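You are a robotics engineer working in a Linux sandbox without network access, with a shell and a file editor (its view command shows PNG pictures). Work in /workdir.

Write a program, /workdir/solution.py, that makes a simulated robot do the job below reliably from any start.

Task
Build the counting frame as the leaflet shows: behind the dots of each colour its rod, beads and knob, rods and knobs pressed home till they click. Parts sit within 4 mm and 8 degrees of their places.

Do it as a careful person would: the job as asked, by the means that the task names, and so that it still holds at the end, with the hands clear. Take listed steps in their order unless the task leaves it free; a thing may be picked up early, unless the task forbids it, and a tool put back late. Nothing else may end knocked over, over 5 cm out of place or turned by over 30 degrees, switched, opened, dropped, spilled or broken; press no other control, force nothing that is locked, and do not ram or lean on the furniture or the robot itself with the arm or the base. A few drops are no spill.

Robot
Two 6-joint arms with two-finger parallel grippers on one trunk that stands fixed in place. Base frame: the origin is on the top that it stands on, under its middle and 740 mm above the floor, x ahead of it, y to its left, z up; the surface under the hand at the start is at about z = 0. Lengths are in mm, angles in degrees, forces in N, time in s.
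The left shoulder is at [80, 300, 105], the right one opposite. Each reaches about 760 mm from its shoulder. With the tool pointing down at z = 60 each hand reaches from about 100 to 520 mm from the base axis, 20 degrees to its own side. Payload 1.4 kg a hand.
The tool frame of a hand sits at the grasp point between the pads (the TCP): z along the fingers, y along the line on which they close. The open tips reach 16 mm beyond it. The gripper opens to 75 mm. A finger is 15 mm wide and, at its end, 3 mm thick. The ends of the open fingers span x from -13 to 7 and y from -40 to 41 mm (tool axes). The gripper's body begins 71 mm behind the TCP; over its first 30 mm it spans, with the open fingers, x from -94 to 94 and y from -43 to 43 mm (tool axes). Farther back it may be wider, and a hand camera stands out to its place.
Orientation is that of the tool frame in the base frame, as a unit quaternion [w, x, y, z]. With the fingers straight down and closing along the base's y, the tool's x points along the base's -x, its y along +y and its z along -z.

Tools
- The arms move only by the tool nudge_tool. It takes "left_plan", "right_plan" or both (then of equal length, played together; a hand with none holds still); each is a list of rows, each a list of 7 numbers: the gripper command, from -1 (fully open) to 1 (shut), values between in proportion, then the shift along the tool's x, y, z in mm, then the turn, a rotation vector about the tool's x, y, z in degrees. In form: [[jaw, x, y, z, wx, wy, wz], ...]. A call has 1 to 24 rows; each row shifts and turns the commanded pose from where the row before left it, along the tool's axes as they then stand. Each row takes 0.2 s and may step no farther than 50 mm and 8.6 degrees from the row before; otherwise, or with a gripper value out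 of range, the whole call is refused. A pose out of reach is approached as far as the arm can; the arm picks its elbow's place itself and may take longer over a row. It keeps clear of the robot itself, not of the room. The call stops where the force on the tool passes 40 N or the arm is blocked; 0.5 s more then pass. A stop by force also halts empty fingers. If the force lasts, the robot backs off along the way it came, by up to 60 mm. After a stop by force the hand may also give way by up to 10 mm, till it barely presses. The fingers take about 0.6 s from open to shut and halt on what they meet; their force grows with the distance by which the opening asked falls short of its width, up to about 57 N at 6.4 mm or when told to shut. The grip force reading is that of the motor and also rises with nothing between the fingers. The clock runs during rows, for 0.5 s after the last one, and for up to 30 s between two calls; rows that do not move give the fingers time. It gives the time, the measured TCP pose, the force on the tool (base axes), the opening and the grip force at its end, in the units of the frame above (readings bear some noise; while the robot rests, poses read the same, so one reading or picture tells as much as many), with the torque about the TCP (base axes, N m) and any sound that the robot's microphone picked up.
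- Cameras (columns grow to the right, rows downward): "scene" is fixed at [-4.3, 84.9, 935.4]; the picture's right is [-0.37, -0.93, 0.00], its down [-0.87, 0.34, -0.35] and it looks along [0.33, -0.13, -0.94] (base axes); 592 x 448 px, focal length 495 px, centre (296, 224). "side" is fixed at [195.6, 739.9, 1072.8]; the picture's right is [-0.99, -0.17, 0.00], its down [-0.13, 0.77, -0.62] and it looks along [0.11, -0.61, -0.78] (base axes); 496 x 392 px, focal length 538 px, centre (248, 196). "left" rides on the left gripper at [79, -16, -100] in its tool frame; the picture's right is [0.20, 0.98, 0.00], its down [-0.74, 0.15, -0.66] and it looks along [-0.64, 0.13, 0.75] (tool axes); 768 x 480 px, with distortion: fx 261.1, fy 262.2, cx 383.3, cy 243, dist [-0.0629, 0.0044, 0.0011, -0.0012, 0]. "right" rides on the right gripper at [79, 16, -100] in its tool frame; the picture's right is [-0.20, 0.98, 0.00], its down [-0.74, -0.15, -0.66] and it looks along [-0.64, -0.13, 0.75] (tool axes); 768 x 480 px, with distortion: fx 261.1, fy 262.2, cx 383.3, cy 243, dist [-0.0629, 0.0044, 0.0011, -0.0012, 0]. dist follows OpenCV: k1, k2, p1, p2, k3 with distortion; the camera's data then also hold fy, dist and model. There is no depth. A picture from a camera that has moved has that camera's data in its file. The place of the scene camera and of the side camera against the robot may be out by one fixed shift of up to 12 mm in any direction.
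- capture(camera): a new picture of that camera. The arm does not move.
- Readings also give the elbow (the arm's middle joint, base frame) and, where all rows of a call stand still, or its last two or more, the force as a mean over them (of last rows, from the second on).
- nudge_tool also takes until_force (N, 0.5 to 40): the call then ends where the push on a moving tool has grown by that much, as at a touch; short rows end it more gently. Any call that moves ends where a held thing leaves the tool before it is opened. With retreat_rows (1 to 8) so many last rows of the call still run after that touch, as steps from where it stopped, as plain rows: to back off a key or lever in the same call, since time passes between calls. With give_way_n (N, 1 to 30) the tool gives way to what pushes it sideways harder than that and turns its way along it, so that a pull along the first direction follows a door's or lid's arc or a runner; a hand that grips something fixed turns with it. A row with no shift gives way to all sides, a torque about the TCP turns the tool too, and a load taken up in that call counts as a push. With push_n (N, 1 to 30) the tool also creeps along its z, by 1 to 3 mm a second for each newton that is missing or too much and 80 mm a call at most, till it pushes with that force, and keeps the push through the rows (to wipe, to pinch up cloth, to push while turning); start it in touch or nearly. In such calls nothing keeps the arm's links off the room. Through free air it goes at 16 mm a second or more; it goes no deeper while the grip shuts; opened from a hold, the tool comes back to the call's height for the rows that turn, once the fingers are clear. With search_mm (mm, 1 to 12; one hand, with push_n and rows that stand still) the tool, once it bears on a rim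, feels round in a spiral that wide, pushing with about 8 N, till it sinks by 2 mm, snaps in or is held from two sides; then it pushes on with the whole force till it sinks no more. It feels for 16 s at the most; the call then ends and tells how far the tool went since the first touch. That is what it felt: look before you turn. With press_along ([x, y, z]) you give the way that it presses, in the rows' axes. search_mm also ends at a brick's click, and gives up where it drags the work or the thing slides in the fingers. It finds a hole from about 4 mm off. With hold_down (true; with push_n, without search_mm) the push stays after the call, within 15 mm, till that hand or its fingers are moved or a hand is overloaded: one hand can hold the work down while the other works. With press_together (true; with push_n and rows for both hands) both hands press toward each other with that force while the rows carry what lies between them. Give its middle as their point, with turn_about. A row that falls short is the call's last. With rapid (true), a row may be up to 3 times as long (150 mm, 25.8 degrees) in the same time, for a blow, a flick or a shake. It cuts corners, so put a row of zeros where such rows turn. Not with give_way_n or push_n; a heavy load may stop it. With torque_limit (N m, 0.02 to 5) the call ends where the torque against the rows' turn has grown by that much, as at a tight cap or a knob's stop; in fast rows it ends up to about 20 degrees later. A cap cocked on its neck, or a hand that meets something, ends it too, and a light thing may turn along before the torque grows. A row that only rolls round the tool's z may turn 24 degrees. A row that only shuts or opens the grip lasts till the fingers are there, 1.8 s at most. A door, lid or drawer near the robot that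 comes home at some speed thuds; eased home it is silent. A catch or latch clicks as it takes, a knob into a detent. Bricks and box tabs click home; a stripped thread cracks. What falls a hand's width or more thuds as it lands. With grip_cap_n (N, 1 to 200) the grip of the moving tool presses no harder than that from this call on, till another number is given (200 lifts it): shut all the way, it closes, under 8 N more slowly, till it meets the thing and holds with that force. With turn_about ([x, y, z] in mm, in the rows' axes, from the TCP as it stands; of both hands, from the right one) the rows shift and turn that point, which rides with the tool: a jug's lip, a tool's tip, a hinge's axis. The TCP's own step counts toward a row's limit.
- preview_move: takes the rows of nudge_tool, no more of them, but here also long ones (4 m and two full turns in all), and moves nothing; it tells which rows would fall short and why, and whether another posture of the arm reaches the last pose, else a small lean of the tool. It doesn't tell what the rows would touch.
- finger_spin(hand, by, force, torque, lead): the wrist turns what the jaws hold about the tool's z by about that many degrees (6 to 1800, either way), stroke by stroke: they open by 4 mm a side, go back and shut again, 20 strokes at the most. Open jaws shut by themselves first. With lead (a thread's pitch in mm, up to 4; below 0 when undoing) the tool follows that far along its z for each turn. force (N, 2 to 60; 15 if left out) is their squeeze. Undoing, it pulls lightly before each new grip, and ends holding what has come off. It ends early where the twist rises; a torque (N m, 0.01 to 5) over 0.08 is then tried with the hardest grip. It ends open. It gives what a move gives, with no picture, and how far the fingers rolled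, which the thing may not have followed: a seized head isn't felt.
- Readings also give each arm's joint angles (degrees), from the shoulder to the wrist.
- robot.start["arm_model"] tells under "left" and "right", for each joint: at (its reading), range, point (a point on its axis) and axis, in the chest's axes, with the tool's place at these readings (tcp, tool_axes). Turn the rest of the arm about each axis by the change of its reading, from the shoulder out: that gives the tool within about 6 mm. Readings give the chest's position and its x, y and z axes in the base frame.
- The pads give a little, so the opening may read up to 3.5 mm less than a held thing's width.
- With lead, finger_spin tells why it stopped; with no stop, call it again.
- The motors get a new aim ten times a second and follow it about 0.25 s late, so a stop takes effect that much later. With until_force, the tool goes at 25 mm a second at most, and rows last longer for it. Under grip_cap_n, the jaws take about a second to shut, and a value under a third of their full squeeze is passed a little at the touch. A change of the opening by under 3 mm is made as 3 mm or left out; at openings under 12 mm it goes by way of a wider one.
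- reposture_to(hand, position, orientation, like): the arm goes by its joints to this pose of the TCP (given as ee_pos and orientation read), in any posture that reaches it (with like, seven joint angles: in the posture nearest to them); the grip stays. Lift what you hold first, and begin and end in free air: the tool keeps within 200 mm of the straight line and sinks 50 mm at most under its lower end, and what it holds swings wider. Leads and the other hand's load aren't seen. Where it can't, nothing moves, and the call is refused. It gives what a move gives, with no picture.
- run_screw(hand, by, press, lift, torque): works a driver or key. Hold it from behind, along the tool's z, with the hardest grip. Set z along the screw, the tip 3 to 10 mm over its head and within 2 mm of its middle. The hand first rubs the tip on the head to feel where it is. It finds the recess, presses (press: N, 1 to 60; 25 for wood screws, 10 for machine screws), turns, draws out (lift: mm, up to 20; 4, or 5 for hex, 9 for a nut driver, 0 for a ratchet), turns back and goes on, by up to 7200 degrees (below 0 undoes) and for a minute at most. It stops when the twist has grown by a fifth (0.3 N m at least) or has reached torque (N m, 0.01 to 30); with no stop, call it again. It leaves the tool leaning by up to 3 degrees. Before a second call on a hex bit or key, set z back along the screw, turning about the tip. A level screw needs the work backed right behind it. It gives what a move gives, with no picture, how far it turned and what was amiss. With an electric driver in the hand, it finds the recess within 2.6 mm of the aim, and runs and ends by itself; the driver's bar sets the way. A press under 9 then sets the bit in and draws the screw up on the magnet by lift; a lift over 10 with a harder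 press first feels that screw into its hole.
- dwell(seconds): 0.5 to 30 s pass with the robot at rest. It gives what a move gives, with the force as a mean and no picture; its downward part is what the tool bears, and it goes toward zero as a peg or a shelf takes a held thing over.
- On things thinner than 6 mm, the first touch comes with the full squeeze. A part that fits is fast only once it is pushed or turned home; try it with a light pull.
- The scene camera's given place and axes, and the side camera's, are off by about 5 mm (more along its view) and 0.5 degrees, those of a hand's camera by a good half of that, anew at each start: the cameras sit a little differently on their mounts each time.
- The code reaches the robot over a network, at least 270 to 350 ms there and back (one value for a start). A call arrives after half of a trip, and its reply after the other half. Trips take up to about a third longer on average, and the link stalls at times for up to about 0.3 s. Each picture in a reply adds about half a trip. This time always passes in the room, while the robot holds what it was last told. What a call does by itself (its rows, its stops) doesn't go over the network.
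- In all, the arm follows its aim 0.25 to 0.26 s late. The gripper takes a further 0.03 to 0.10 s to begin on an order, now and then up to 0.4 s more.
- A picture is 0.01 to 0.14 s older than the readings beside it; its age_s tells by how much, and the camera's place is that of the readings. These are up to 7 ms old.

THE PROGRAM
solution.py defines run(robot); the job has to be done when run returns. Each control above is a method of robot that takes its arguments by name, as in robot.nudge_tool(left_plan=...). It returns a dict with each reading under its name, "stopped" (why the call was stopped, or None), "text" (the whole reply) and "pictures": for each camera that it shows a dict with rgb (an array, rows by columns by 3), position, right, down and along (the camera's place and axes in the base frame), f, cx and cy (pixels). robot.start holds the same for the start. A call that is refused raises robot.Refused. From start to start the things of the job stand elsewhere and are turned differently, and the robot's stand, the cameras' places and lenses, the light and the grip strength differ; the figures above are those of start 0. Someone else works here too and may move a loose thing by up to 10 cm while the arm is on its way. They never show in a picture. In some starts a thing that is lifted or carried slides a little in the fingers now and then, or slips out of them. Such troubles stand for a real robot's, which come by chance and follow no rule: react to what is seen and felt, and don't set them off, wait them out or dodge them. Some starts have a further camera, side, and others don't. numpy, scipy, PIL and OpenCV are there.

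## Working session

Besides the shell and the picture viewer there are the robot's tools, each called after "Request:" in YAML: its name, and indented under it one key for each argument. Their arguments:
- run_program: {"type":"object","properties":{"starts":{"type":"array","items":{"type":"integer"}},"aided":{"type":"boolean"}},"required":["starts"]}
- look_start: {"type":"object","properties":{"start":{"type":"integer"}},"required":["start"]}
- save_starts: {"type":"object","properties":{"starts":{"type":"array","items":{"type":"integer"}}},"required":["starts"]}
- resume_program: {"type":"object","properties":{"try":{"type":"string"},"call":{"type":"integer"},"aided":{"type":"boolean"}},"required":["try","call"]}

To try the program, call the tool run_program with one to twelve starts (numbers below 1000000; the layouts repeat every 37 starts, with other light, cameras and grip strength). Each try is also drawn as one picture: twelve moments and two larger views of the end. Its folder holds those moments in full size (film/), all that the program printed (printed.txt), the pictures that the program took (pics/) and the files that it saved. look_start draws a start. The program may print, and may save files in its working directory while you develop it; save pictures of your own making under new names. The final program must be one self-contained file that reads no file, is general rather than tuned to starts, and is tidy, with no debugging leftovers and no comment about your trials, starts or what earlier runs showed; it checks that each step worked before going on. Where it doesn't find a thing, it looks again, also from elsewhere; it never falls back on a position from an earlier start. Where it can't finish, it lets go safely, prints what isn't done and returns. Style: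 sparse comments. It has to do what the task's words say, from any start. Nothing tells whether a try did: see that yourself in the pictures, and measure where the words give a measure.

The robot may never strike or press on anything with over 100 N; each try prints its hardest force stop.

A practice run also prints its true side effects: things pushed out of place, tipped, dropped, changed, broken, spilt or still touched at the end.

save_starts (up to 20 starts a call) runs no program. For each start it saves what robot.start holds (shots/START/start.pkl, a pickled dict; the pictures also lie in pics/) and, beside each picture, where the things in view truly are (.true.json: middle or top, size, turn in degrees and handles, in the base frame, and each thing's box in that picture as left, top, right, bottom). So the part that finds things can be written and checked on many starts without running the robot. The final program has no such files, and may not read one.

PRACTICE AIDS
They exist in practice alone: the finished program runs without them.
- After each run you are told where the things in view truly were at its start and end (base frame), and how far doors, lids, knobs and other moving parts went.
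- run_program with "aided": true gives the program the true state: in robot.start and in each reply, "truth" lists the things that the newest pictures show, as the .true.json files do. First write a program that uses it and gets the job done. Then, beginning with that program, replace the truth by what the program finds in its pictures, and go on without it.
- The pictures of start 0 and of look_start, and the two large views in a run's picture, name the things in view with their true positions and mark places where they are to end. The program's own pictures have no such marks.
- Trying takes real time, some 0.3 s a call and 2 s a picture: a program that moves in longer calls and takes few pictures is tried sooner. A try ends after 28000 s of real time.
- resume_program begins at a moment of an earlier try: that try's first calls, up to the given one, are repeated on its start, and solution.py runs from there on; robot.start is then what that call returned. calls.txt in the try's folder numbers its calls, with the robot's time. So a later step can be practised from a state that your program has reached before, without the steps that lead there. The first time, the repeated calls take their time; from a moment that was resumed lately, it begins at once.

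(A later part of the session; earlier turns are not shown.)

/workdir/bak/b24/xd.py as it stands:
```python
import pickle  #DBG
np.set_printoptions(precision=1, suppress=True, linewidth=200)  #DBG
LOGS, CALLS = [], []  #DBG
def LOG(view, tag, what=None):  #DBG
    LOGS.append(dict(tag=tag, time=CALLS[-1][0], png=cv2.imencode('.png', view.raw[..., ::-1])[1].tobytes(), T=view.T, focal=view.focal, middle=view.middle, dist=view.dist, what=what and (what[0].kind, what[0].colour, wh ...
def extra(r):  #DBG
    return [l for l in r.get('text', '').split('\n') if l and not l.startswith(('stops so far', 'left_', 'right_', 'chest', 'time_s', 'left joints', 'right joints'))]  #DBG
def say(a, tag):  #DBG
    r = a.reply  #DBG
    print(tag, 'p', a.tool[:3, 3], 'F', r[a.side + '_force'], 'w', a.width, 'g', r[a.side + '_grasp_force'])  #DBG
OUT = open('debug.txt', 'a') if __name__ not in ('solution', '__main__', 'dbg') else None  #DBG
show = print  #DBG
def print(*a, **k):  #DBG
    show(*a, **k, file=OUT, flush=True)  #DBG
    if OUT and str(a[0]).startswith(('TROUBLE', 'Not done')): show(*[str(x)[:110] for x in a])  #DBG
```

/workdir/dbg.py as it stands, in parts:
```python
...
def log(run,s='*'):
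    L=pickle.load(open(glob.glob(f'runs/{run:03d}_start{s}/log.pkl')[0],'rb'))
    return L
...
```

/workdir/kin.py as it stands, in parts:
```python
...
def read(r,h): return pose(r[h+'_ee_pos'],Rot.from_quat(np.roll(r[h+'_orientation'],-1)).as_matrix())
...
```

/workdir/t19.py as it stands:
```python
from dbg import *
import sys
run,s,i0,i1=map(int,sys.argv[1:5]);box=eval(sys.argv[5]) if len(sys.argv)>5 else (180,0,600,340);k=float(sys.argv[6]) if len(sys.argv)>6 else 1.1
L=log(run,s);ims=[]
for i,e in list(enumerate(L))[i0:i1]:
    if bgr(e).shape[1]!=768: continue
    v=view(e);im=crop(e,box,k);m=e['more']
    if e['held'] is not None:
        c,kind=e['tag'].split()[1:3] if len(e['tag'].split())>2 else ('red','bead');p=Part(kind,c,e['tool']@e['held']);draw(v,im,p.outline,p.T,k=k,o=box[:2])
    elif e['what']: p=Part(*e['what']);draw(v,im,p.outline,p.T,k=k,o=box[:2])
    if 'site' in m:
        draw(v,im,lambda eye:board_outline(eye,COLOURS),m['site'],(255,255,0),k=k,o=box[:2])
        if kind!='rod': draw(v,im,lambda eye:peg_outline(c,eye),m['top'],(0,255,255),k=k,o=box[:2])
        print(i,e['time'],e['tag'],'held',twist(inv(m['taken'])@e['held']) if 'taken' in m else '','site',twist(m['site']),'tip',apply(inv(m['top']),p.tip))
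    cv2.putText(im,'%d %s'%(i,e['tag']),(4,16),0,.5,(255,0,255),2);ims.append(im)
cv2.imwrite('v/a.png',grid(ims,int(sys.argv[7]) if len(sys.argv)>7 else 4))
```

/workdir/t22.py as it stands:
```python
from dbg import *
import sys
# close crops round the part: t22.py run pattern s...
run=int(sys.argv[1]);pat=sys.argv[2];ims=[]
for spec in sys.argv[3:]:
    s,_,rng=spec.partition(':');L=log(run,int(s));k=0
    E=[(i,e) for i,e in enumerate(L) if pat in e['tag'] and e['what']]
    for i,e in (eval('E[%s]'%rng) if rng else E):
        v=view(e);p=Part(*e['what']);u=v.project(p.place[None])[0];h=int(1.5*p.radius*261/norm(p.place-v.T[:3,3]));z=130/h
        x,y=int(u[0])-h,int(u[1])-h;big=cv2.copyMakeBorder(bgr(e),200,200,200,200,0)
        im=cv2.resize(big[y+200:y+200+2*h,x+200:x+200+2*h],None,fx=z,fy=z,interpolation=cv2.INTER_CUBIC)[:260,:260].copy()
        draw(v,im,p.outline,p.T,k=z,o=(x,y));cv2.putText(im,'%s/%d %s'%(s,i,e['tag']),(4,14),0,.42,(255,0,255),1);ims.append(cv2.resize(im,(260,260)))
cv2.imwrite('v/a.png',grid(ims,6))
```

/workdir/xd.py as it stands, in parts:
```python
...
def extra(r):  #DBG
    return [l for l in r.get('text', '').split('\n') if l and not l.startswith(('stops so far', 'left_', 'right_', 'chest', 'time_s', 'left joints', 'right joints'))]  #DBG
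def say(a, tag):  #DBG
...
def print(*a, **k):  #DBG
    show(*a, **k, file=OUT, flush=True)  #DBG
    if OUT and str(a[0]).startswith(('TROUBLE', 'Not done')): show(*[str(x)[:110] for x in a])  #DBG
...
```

View /workdir/v/a.png

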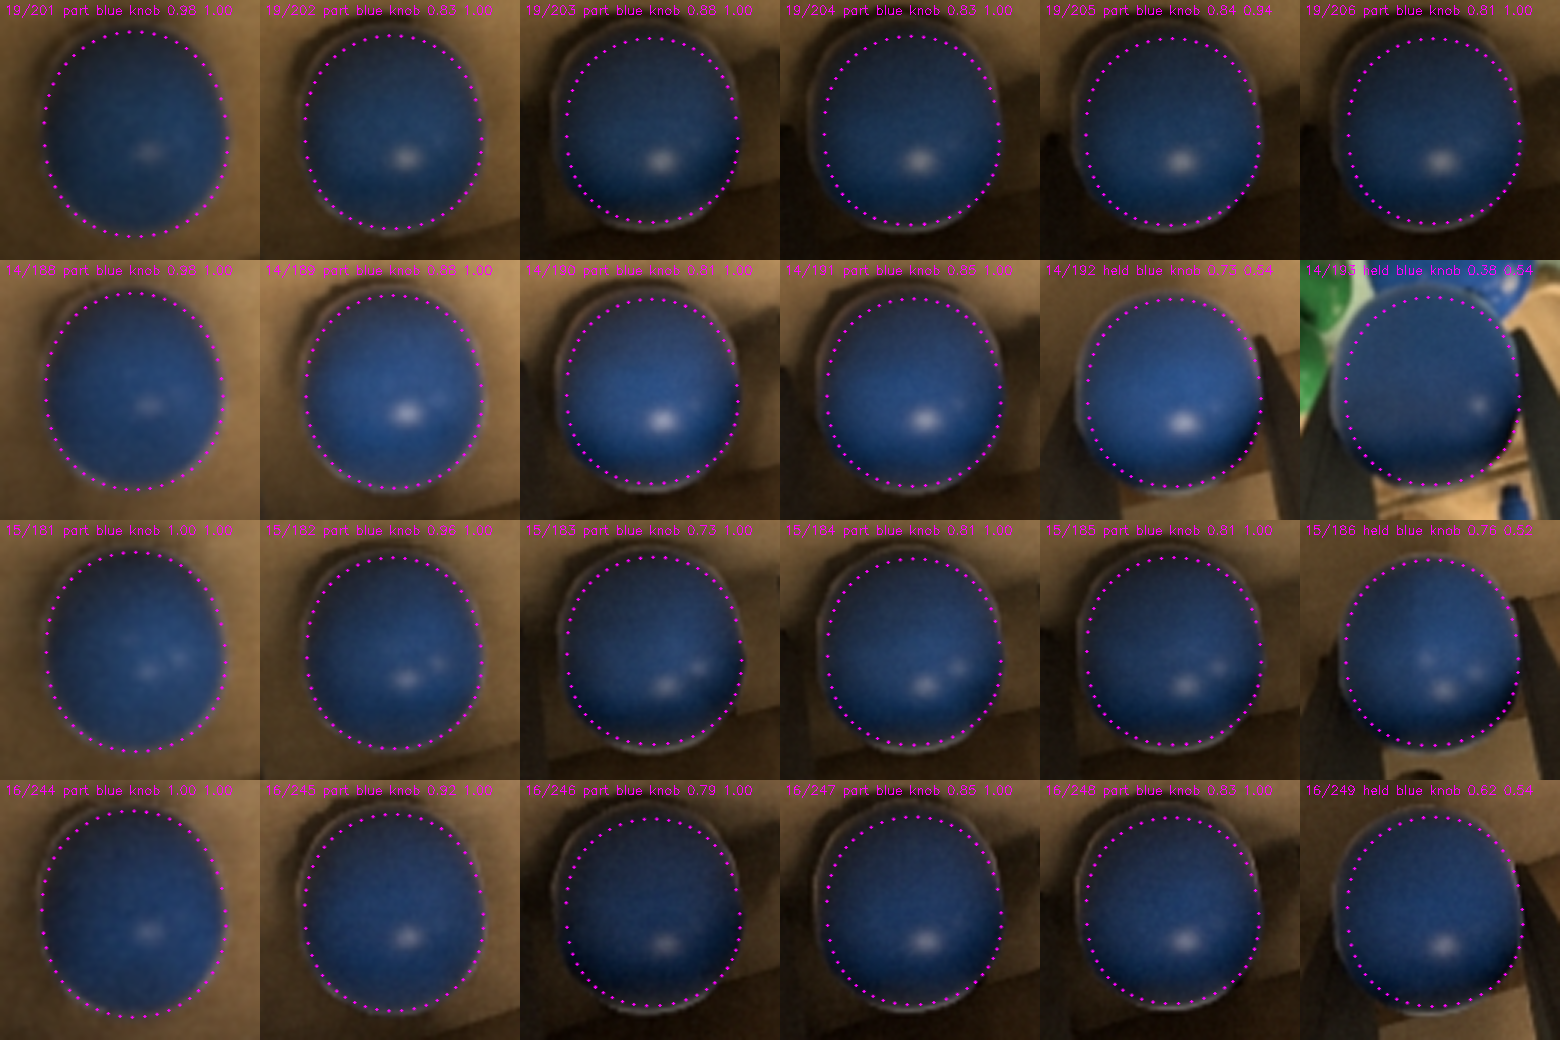

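```bash
cd /workdir && cat > t23.py <<'E'
from dbg import *
np.set_printoptions(precision=1,suppress=True,linewidth=200)
K=[]
for s in (11,12,14,15,16,19):
    L=log(30,s);out=[];seq=[]
    for i,e in enumerate(L):
        if e['tag'].startswith('part') : seq.append(e)
        elif e['tag'].startswith('held') and seq:
            k,c,T=seq[-1]['what']
            if k=='knob' or (k=='bead' and T[1,3]<-230): out.append('%s%s %s h%s'%(c[0],k[0],np.array([x['what'][2][2,3] for x in seq])[[0,1,-1]]-(19.6 if k=='knob' else 22),(e['held'][:3,3])))
            if k=='knob': K.append((s,c,seq,e))
            seq=[]
    print(s,*out,sep='\n   ')
pickle.dump(K,open('v/K.pkl','wb'))
E
python3 t23.py; python3 t22.py 30 "knob" 15:2::6 15:4::6 14:2:24:6 14:4:24:6 11:2::6 11:4::6
```

```text
11
   yb [1.  1.  1.1] h[-0.4 -0.2  4.4]
   gb [1.6 2.  2.7] h[ 0.  -0.1  4.4]
   rk [-0.5 -0.6  0.7] h[ 1.6 -0.   4.9]
   yk [-0.3 -0.2  1.7] h[ 0.6 -0.1  5.9]
   gk [0.3 0.2 0. ] h[1.4 0.1 4.5]
   bk [-1.4 -1.3 -0.7] h[ 4.3 -0.1  4.8]
12
   yb [1.4 1.1 0.7] h[ 1. -0.  5.]
   gb [1.5 1.7 1.4] h[0.2 0.3 4.7]
   rk [ 0.  -0.1 -0.8] h[-0.   0.4  7. ]
   yk [-1.3 -1.5  0.5] h[0.9 0.3 5.2]
   gk [ 0.1 -0.9 -1.2] h[0.4 0.2 5.3]
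   bk [-1.6 -2.5 -1.7] h[4.7 0.2 3.6]
14
   yb [1.2 1.6 1.5] h[0.3 0.1 5.1]
   gb [2.1 1.6 1.7] h[2.4 0.1 5.5]
   rk [-0.6 -2.  -2.6] h[1.3 0.2 6.4]
   yk [-1.5 -2.2 -1.3] h[1.4 0.3 6.5]
   gk [-0.1 -0.9 -1.1] h[1.5 0.3 4.6]
   bk [-3.3 -4.8 -5.7] h[3.7 0.3 5.8]
   bk [-1.2 -1.3 -0.3] h[3.9 0.  2.8]
   bk [-0.3 -1.1 -0.7] h[2.4 0.2 4.1]
   bk [-0.9 -1.  -0.3] h[2.7 0.1 3.7]
15
   yb [ 0.2 -0.2 -0.2] h[0.5 0.3 3.9]
   gb [ 0.9  0.3 -0.2] h[1.9 0.6 4.8]
   rk [-1.4 -2.8 -2.5] h[1.9 0.7 6.2]
   yk [-0.5 -1.3 -2.5] h[2.9 0.8 6.8]
   gk [ 0.  -1.5 -2. ] h[3.6 0.8 4.8]
   bk [-3.  -4.6 -5.5] h[5.3 0.5 4.8]
16
   yb [ 0.3 -0.4 -0.9] h[ 0.2 -0.   3.9]
   gb [0.9 0.6 0.7] h[1.9 0.1 4.4]
   rk [-0.5 -2.6 -2.9] h[0.  0.4 6.4]
   yk [-1.8 -2.6 -0.1] h[-1.   0.3  5.7]
   gk [-0.8 -2.3 -2.2] h[3.  0.3 5.4]
   bk [-4.1 -6.2 -6.4] h[5.  0.6 5.4]
19
   yb [1.9 2.9 2.8] h[1.3 0.1 5.2]
   gb [3.2 3.1 2.8] h[1.  0.3 5.2]
   rk [ 0.2 -0.6 -0.8] h[0.4 0.2 7.3]
   yk [ 0.4 -0.1 -1.3] h[1.7 0.3 6.8]
   gk [ 0.6 -0.7 -1.4] h[2.2 0.2 5. ]
   bk [-3.7 -5.7 -1.8] h[ 4.3 -0.6 18.2]
   bk [ 0.5 -1.4 -3.8] h[ 1.6 -1.4  7.7]
```

View /workdir/v/a.png

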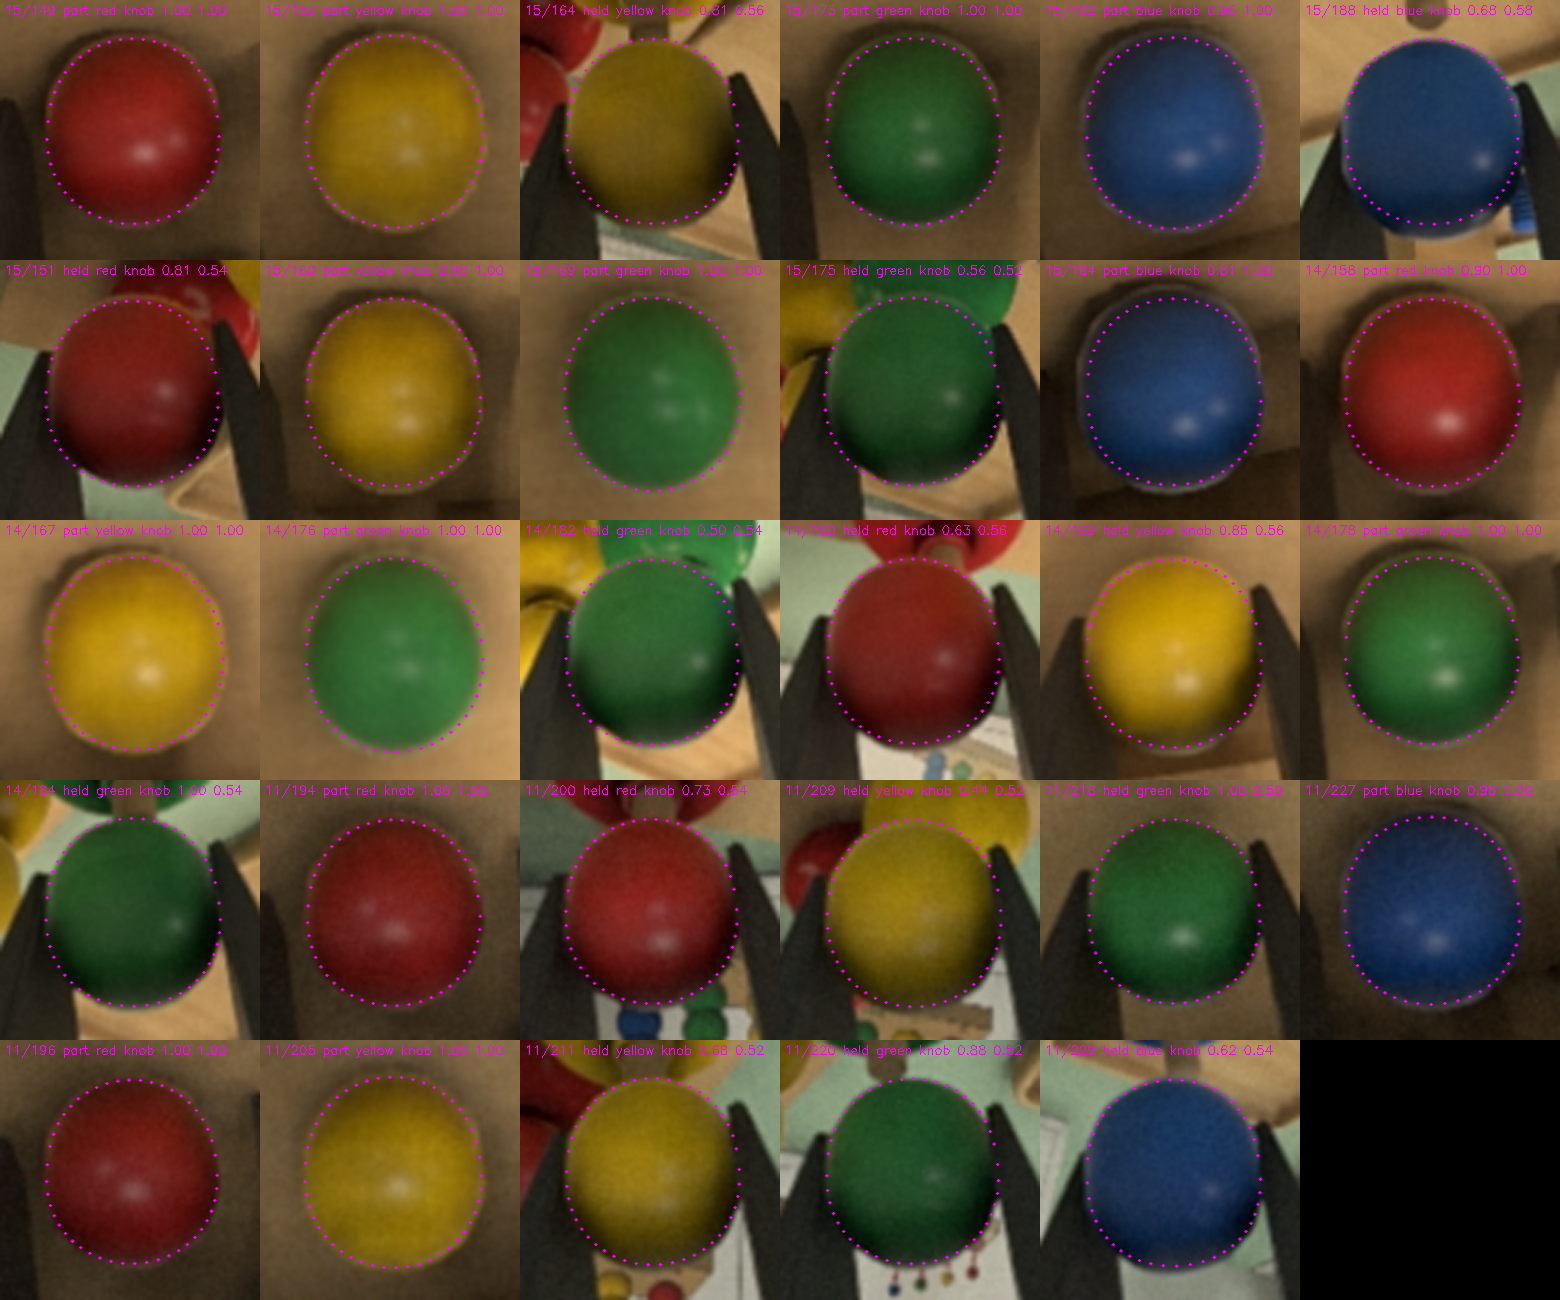

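```bash
cd /workdir && cat > t24.py <<'E'
import re,glob,sys
run=int(sys.argv[1])
for kind in sys.argv[2:]:
  for d in sorted(glob.glob(f'runs/{run:03d}_start*/debug.txt')):
    t=open(d).read()
    for blk in t.split('\n== ')[1:]:
        h=blk.split('\n')[0].split()
        if h[1]!=kind: continue
        f=lambda p:[re.sub(r'\s+',' ',x).strip() for x in re.findall(p,blk)]
        to,sl,en,pr,ho=f(r'  touch \[(.*?)\]'),f(r'slid \[(.*?)\]'),f(r'END \w+ \[(.*?)\]'),f(r'press (\d+ [\d.]+)'),f(r'home \[(.*?)\]')
        if to: print(d.split('start')[1][:2],h[0][0],'t'+h[6],'|',to[0],'|',sl[:1] and sl[0],'|',en[:1] and en[0],'|',len(to),pr[-1:],ho)
E
python3 t24.py 30 knob rod | tr -d "'"
```

```text
11 r t5 | -3.7 0.3 -1.3 | -0.2 0.4 -5. | -0.4 0.5 -10.2 | 1 [14 0.0] [-0.8 1. 0.3]
11 y t5 | -1.9 0.1 -2.3 | -0.5 0.1 -7.8 | -0.7 -0.2 -10.4 | 1 [14 0.0] [-0.7 -0. 0.1]
11 g t10 | 1.3 -0.6 -0. | 3.5 -1.1 -2.2 | -0. -2.9 -4.2 | 1 [14 0.0] [-0.9 0.5 -1.4]
11 b t20 | -3.4 0.1 -1.5 | -0.2 0.1 -6.1 | -0. -0.2 -9.5 | 1 [14 0.0] [-0.7 0.2 0.3]
12 r t5 | -1.3 -0.8 -0.4 | -0.6 -0.1 -1.7 | -1. 0.7 -9.9 | 1 [14 0.0] [0.1 -0.2 -0.]
12 y t5 | -3.3 -0.2 -1.4 | -0.9 0.3 -3.7 | -1.4 0.3 -8.8 | 1 [14 0.0] [-0.3 0.6 1.]
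12 g t10 | -1.3 -1. -2.8 | 0.3 0.1 -8.3 | 0. 0.4 -11.4 | 1 [8 0.0] [-0.7 0.2 -1.7]
12 b t20 | -2.9 0.5 -1.6 | 0. 0.1 -5.4 | 0. 0.3 -10.5 | 1 [20 1.2] [-0.4 0.3 -1.6]
14 r t10 | -3.4 -0.5 -3.3 | 1.5 0.1 -8.1 | 1. 0. -12.7 | 1 [20 0.0] [-0.5 -0.1 -2.5]
14 y t10 | -3.3 0.1 -2. | 0.2 0.2 -7.2 | 0.1 0.6 -11.6 | 1 [8 0.0] [-0.5 0.1 -1.4]
14 g t10 | -2.3 -0. -2. | -1.3 0.5 -4.6 | -1.7 0.1 -8.5 | 1 [8 0.0] [-0.6 -0.1 1.5]
14 b t15 | -2.2 0.4 -3.1 | 6.7 -0.3 -4.5 | 6.5 -1.1 -5.5 | 1 [33 2.0] []
14 b t15 | -2.6 0.3 -0.3 | -1.5 0.5 -0.1 | -1.2 0.4 -0.4 | 8 [] []
14 b t15 | -2.8 -1. -1. | -2.4 -0.3 -0.7 | -2.6 0. -1.3 | 8 [] []
14 b t15 | -2.8 -1.1 0. | -1.9 0.2 0.2 | -1.6 0.9 -0.1 | 8 [] []
15 r t5 | -3.6 0.7 -1. | -0.9 0.2 -3.9 | -0.9 0.1 -9.5 | 1 [20 0.0] [-0. 0.2 0.4]
15 y t10 | -3.6 0.2 -2.4 | -1.4 -0.4 -4.2 | -0.9 -0.3 -10.4 | 1 [20 1.2] [-0.1 0.3 -1.]
15 g t10 | -3.1 -0.1 -2.1 | -2.9 -0.1 -4.2 | -1.2 -0.5 -8.7 | 1 [14 0.0] [-0.5 0.5 1.2]
15 b t20 | -2.1 1.7 -2.2 | 2.3 -1.4 -3.9 | 1.8 -1.4 -11.5 | 1 [20 0.0] [-0.5 0.8 -2.9]
16 r t5 | -3.2 -1.1 -3.9 | -2.9 -0.9 -3.8 | -3.1 -0.7 -3.4 | 2 [14 0.0] [-0.7 0.4 -2.]
16 y t5 | -5.5 -0.4 -0. | -1.8 0. -4.1 | -2.2 -0.2 -8.7 | 1 [8 0.0] [-0.2 0.3 1.4]
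16 g t10 | -0.9 -0.9 -0.4 | 0.3 0.7 -4.1 | 0.2 0.4 -8.9 | 1 [14 0.0] [-1. 0.1 1.]
16 b t20 | -2.6 2.1 -3.1 | 4.8 -3.5 -6. | 3.7 -3.4 -5.7 | 1 [33 2.0] [-2.6 1.3 -9.8]
19 r t20 | -1.6 0.8 -3.2 | -0.1 -0.7 -9.6 | -0.4 -0.1 -10.6 | 1 [8 0.0] [-0.8 0.3 -0.2]
19 y t15 | -3.4 -0.4 -1.4 | -1.8 -0.4 -6.1 | -1.8 -0.5 -8.8 | 1 [8 0.0] [-0.8 0.3 1.6]
19 g t15 | -2.1 -0.3 -2.1 | 1.1 0. -6.7 | 1.1 0.2 -11.1 | 1 [14 0.0] [-0.5 -0.1 -1.]
19 b t20 | -2.1 -0.3 -1.2 | 5.7 1.3 -3.3 | 5.1 2.3 -3.8 | 8 [] []
10 b t25 | -0.5 0.3 -3. | -1.3 0.4 -6.3 | -1.9 0.4 -14.4 | 1 [14 0.0] [-0.1 0.6 -0.6]
10 g t30 | -1.9 0.9 -0.5 | 2.3 0.2 -6. | 2.5 0.3 -14.8 | 1 [20 1.2] [0.8 -0.5 -1.4]
10 y t10 | -3.3 1.2 0. | -0.7 0.3 -1.4 | -0.6 0.1 -9.6 | 1 [20 0.0] [-0.6 0.2 0.]
10 r t20 | -0.9 0.3 -0.8 | -0.4 0.2 -5.1 | -0.6 0.7 -12.9 | 1 [20 0.0] [0.2 -0.2 1.1]
11 b t20 | -2.3 0.6 -1.9 | -2.1 0.5 -2. | -1.8 0.5 -7.9 | 1 [14 0.0] [1.3 0.2 2.3]
11 g t35 | -1.6 -0.9 -0.5 | 1.2 -0. -2.5 | 1.2 0. -10.4 | 1 [14 0.0] [-0.2 -0.1 0.1]
11 y t15 | -0.9 -0.1 -1.8 | 1.1 -0.2 -5.1 | 1.2 -0.1 -12.9 | 1 [14 0.0] [-0.3 0.3 -1.1]
11 r t15 | 0.4 -0.2 -3.2 | -0. -0.2 -5.6 | 0.1 0.3 -12.6 | 1 [20 0.0] [-0.2 -0.6 -0.1]
12 b t25 | -1.1 0.1 -2.4 | -4.6 -0.5 -2.1 | -4.5 0.2 -8.4 | 1 [8 0.0] [-0.1 -0.1 1.1]
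12 g t40 | -0.9 -0.4 -2. | 0.7 0.2 -5.9 | 1.5 0.1 -14.3 | 1 [14 0.0] [0.7 -0.1 -0.2]
12 y t15 | -3.3 -0.5 -1.1 | 0.2 0.3 -3.3 | 0.8 -0.2 -11.2 | 1 [20 0.0] [-0.5 -0.1 -1.1]
12 r t15 | -2.8 -1.2 0. | -0.6 0.3 -2.9 | -1.1 0.1 -9.5 | 1 [14 0.0] [0.2 -0.3 -0.1]
14 b t20 | -1.1 0.6 -2.6 | -2.7 0.7 -2.5 | -4.2 0.6 -10.2 | 1 [14 0.0] [-0.3 -0.4 2.]
14 g t45 | -1.7 -0.7 -1.2 | 1.5 0.2 -7.1 | 1.8 -0.2 -16.9 | 1 [14 0.0] [0.7 0.5 -0.8]
14 y t15 | -3.3 0.8 -1.1 | -3.2 0.5 -4.6 | -3.4 0.1 -9.3 | 1 [20 0.0] [-0.2 0.4 0.9]
14 r t20 | -1.9 0.3 -1.3 | -1.7 0.2 -3.4 | -1.3 0.6 -7.4 | 1 [20 0.0] [-0.3 0.2 1.]
15 b t20 | -1.6 0.6 -1.8 | -1.7 0.7 -2.4 | -1.8 0.7 -8. | 1 [20 0.0] [-1.5 0.4 2.6]
15 g t15 | -1. -0. -1.9 | -1.3 0.2 -2.8 | -1. 0.6 -10.3 | 1 [14 0.0] [-0.6 0.1 1.7]
15 y t15 | -1. 0.1 -3. | -1.7 0.1 -3.1 | -1.5 0.2 -10.9 | 1 [14 0.0] [-0.4 0.1 2.2]
15 r t20 | -2.3 0.2 -3.8 | -3.5 0.3 -4.2 | -3.2 0.4 -13.3 | 1 [20 0.0] [1.4 0.2 0.6]
16 b t20 | -1.5 0.2 -0.8 | -1.6 0.2 -1. | -2.1 0.2 -5.8 | 1 [20 0.0] [-6.5 0.1 3.1]
16 g t45 | -0.5 -0.3 -1.8 | 0.2 0.3 -4.9 | 1.8 -0.3 -12.7 | 1 [14 0.0] [-1.6 0.5 -0.1]
16 y t10 | -1.7 -1.1 0. | 0.6 -0.1 -3.4 | -1.2 0. -7.6 | 1 [14 0.0] [-1.4 0.3 0.]
16 r t20 | -2.3 0.1 -2.7 | -2.4 0.2 -3.2 | -2.6 0.3 -10.5 | 1 [14 0.0] [-0.2 -0. 2.7]
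19 b t25 | -1.3 0.1 -2.7 | -1.2 0.1 -3.2 | -1.7 0.2 -12.6 | 1 [8 0.0] [-0.8 -1.1 2.]
19 g t45 | -0.9 0.8 -1.6 | 2.2 -0.9 -7.3 | 3.2 -0.6 -17.8 | 1 [14 0.0] [-1.6 0.3 -1.3]
19 y t20 | -1.4 -0.6 -0.8 | -0.3 -0. -5.6 | -0. 0.1 -11.2 | 1 [20 1.2] [-2.1 0.4 -0.5]
19 r t30 | -2.1 0. -0. | -0.1 0.3 -4.5 | -0.5 0.3 -12.1 | 1 [14 0.0] [0.1 -0.3 0.4]
9/ b t20 | -1.2 -0.4 -1.8 | 1. -0.5 -5.2 | 1.5 -0.4 -13.8 | 1 [14 0.0] [0.7 -0.9 -1.6]
9/ g t45 | -0.1 -1.5 -1.3 | 2.9 -0.1 -7.2 | 10.6 0.2 -12.8 | 25 [33 2.0] []
```

```bash
cd /workdir && for s in 10 11 12 16; do echo "--- $s"; python3 - <<E
t=open('runs/030_start$s/debug.txt').read()
for b in t.split('\n== ')[1:]:
    if 'TROUBLE' in b:
        for l in b.split('\n'):
            if not l.startswith(('  peg','stock','  board')): print(l[:130])
E
done | head -130
```

```text
--- 10
red bead right burden 14 tilt 30  635.7 [347.8 204.9  22. ]
  seen [-4.8  1.1  4.1] 1.0 1.0 
  seen [-0.2 -0.5  0.5] 1.0 1.0 
  seen [-0.5  0.7  0.8] 0.95 0.92 
  seen [-0.  -0.3 -0.7] 0.98 0.9 
  seen [-0.2 -0.1 -0. ] 0.94 0.88 
  seen [ 0.3  0.3 -0. ] 0.94 0.87 
TROUBLE something keeps the fingers from the red bead 665.5 51
green bead right burden 10 tilt 30  1010.9 [270.1 199.6  22. ]
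  seen [0.1 0.8 5.5] 0.93 1.0 
  seen [ 0.1 -0.1  0.2] 0.95 1.0 
  seen [ 0.5 -0.1 -0.4] 0.96 0.87 
  seen [0.4 0.3 0.3] 0.98 0.92 
  seen [-0.  -0.1  0.1] 0.98 0.9 
  seen [-0.4 -0.2  0.4] 0.96 0.92 
TROUBLE something keeps the fingers from the green bead 1042.8 112
green bead left burden 7 tilt 25  1180.2 [415.4 207.1  22. ]
  seen [-0.2  0.  -0. ] 0.93 1.0 
  seen [ 0.7 -0.5 -0.9] 0.93 1.0 
  seen [ 1.  -0.1  0.1] 0.98 0.92 
shut [ 1.5 -0.   5.1] p [416.1 206.   24.5] F [-0.9, -0.6, 0.2] w 40.3 g 2.1
  held [-1.7  0.5 -0.8] 2.4950962871049613e-05
  fit burden 2 yaw -70 [-49.4  34.   43.6  79.   -8.9 -19.1]
  hover [ 7.3  4.5 -7. ]
  hover [19.7  8.2 13.7]
  thread [-28.7 -11.1 -20.7]
TROUBLE the left arm cannot reach there 1246.4 140
   !! 1252.5 ['left hand out of reach, approached as far as the arm can: row 8 (row 8: joint 4 at its end (1 is at the shoulder); 
green bead left burden 10 tilt 30  1340.5 [328.7 207.5  22. ]
  seen [-6.7 -1.7  6.5] 0.87 1.0 
  seen [-0.5 -0.3  0.7] 0.77 1.0 
  seen [ 1.8 -0.8 -0.2] 0.56 0.9 
  seen [-0.3  0.2  0.2] 0.57 0.9 
  seen [-0.2 -0.2 -0. ] 0.58 0.88 
  seen [-0.   0.1  0. ] 0.57 0.88 
shut [2.8 0.1 3.6] p [323.1 204.3  33.6] F [1.4, 0.6, 0.2] w 40.3 g 1.6
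more p [323.3 204.6  33.7] F [1.6, 0.5, -0.5] w 36.5 g 5.2
  held [-0.6 -0.2 -0.9] 8.57957250929798e-06
  fit burden 1 yaw -90 [-46.1  36.   40.4  80.8 -20.8 -40.3]
  hover [-1.8  1.4 -1.9]
  hover [-1.3 -0.2  1.9]
  thread [17.3  5.8 -2.3]
TROUBLE the green bead does not go on its rod 1410.7 161
green bead right burden 9 tilt 30  1498.1 [318.6 206.2  22. ]
  seen [-1.8 -1.2  8.3] 0.7 1.0 
  seen [-0.  -1.6  1.2] 0.78 1.0 
  seen [ 0.2  0.1 -0.2] 0.67 0.87 
  seen [-0.6 -0.7  0.7] 0.68 0.83 
  seen [0.8 0.8 0.1] 0.69 0.85 
  seen [-0.   0.4 -0.5] 0.65 0.9 
TROUBLE something keeps the fingers from the green bead 1528.9 176
green bead left burden 10 tilt 30  1594.8 [320.8 202.   22. ]
  seen [-5.8  2.8  5.8] 0.8 1.0 
  seen [-0.4  0.3  0.7] 0.8 1.0 
  seen [ 0.9 -0.8  1.1] 0.77 0.93 
  seen [-0.1 -0.  -1. ] 0.75 0.93 
  seen [-0.5 -0.1 -0.6] 0.76 0.92 
shut [ 2.1 -0.3  4.1] p [315.2 204.5  32.8] F [-2.4, 1.5, 0.6] w 37.4 g 3.3
  held [ 0.5  0.8 -0. ] 1.3796957718971257e-05
  fit burden 1 yaw -80 [-49.3  41.4  31.9  80.  -14.6 -27.4]
  hover [-1.  -2.4  3.3]
  hover [ 1.6 -1.9  1.4]
  thread [7.7 1.7 4.2]
TROUBLE the green bead does not go on its rod 1657.3 195
Not done the green bead does not go on its rod

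--- 11
blue bead right burden 6 tilt 25  1042.0 [214.9 -13.8  22. ]
   !! 1049.3 ['head pan, tilt: [-22.2, 58.3]']
   !! 1053.0 ['head pan, tilt: [-22.2, 58.3]']
  seen [-2.9 -2.1  2.6] 0.97 1.0 
   !! 1056.4 ['head pan, tilt: [-22.2, 58.3]']
  seen [ 0.  -0.3  0.5] 0.92 1.0 
   !! 1059.8 ['head pan, tilt: [-22.2, 58.3]']
  seen [0.3 0.2 0.1] 0.94 0.88 
   !! 1063.5 ['head pan, tilt: [-22.2, 58.3]']
shut [ 2.5 -0.5  4.6] p [212.  -15.7  28.6] F [-2.2, -1.0, 0.4] w 41.3 g 1.5
   !! 1065.4 ['head pan, tilt: [-22.2, 58.3]']
more p [212.1 -15.7  28.6] F [-0.6, -0.9, 1.4] w 37.0 g 6.1
   !! 1068.7 ['head pan, tilt: [-22.2, 58.3]']
  held [-1.6  0.2 -1. ] 2.1503306350687874e-05
   !! 1073.8 ['head pan, tilt: [-22.2, 58.3]']
   !! 1078.3 ['head pan, tilt: [-22.2, 58.3]']
  fit burden 2 yaw 30 [ 50.7 -26.2 100.1  81.7  -8.5 -18.9]
   !! 1080.9 ['head pan, tilt: [-22.2, 58.3]']
  hover [0.2 0.4 1.6]
   !! 1083.5 ['head pan, tilt: [-22.2, 58.3]']
  hover [ 0.1 -0.3 -0.5]
   !! 1087.5 ['head pan, tilt: [-22.2, 58.3]']
  thread [ 4.   1.  -3.9]
   !! 1091.8 ['head pan, tilt: [-22.2, 58.3]']
TROUBLE the blue bead does not go on its rod 1091.8 127
   !! 1094.2 ['head pan, tilt: [-22.2, 58.3]']
   !! 1099.5 ['head pan, tilt: [-22.2, 58.3]']
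   !! 1103.5 ['head pan, tilt: [-22.2, 58.3]']
   !! 1107.9 ['head pan, tilt: [-22.2, 58.3]']
   !! 1110.0 ['head pan, tilt: [-22.2, 58.3]']
   !! 1113.6 ['head pan, tilt: [-22.2, 58.3]']
   !! 1119.3 ['head pan, tilt: [-22.2, 58.3]']
   !! 1120.6 ['head pan, tilt: [-22.2, 58.3]']
   !! 1129.0 ['head pan, tilt: [-22.2, 58.3]']
   !! 1131.0 ['head pan, tilt: [-22.2, 58.3]']
   !! 1137.3 ['head pan, tilt: [-22.2, 58.3]']
   !! 1141.7 ['head pan, tilt: [-22.2, 58.3]']
   !! 1147.1 ['head pan, tilt: [-22.2, 58.3]']
   !! 1153.4 ['head pan, tilt: [-22.2, 58.3]']
   !! 1156.2 ['head pan, tilt: [-22.2, 58.3]']
   !! 1162.0 ['head pan, tilt: [-22.2, 58.3]']
   !! 1168.3 ['head pan, tilt: [-22.2, 58.3]']
   !! 1172.0 ['head pan, tilt: [-22.2, 58.3]']
   !! 1177.0 ['head pan, tilt: [-22.2, 58.3]']
blue bead right burden 7 tilt 25  1241.7 [359.  -14.1  22. ]
   !! 1246.8 ['head pan, tilt: [-22.2, 58.3]']
   !! 1251.2 ['head pan, tilt: [-22.2, 58.3]']
  seen [-1.5 -0.8  1.4] 0.97 1.0 
   !! 1254.7 ['head pan, tilt: [-22.2, 58.3]']
  seen [-0.8 -0.   0.7] 0.98 1.0 
   !! 1257.6 ['head pan, tilt: [-22.2, 58.3]']
  seen [-0.3  0.4  0.4] 0.93 0.92 
   !! 1259.6 ['head pan, tilt: [-22.2, 58.3]']
  seen [ 0.2 -0.   0. ] 0.98 0.9 
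   !! 1263.5 ['head pan, tilt: [-22.2, 58.3]']
shut [ 2.8 -0.   5.1] p [358.7 -13.3  30.7] F [-4.7, -2.2, 0.0] w 37.2 g 5.0
   !! 1266.4 ['head pan, tilt: [-22.2, 58.3]']
  held [0.9 0.  0.2] 2.309680854177243e-05
   !! 1271.7 ['head pan, tilt: [-22.2, 58.3]']
   !! 1276.2 ['head pan, tilt: [-22.2, 58.3]']
  fit burden 2 yaw 30 [ 51.  -25.   98.5  83.3  -8.9 -19.6]
   !! 1279.2 ['head pan, tilt: [-22.2, 58.3]']
```

```bash
cd /workdir && sed -i "s/l.startswith(('stops so far', /l.startswith(('stops so far', 'head pan', /" xd.py && python3 t19.py 30 14 193 201 "(290,90,490,300)" 2 4 | cut -c1-200
```

```text
193 1594.7 held blue knob 0.38 0.54 held [-0.4   0.08 -0.54 -0.    0.    0.  ] site [ 280.86  -14.74    0.35    0.2     0.25 -169.35] tip [25.69 45.84 28.46]
194 1598.7 held blue knob 0.57 0.58 held [-2.5  -0.19 -1.73  0.    0.    0.  ] site [ 281.03  -15.36    0.11    0.03    0.26 -169.15] tip [3.93 4.8  9.51]
195 1600.9 held blue knob 0.57 0.58 held [-2.61 -0.26 -1.77 -0.    0.    0.  ] site [ 280.12  -15.37   -0.61   -0.22    0.28 -169.04] tip [0.38 2.43 5.52]
196 1604.0 touch blue knob held  site [ 280.59  -15.28   -0.24   -0.22    0.26 -169.06] tip [ 1.47  1.65 -3.07]
197 1607.5 touch blue knob held  site [ 281.31  -15.51   -0.2    -0.45    0.22 -168.97] tip [-3.72 -5.6  -4.46]
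198 1613.0 touch blue knob held  site [ 280.89  -14.86   -0.57   -0.29    0.2  -168.93] tip [-4.3  -5.04 -5.5 ]
199 1653.8 touch blue knob held  site [ 280.8   -15.17   -1.3     0.07    0.18 -168.99] tip [ -5.73  -7.35 -13.15]
```

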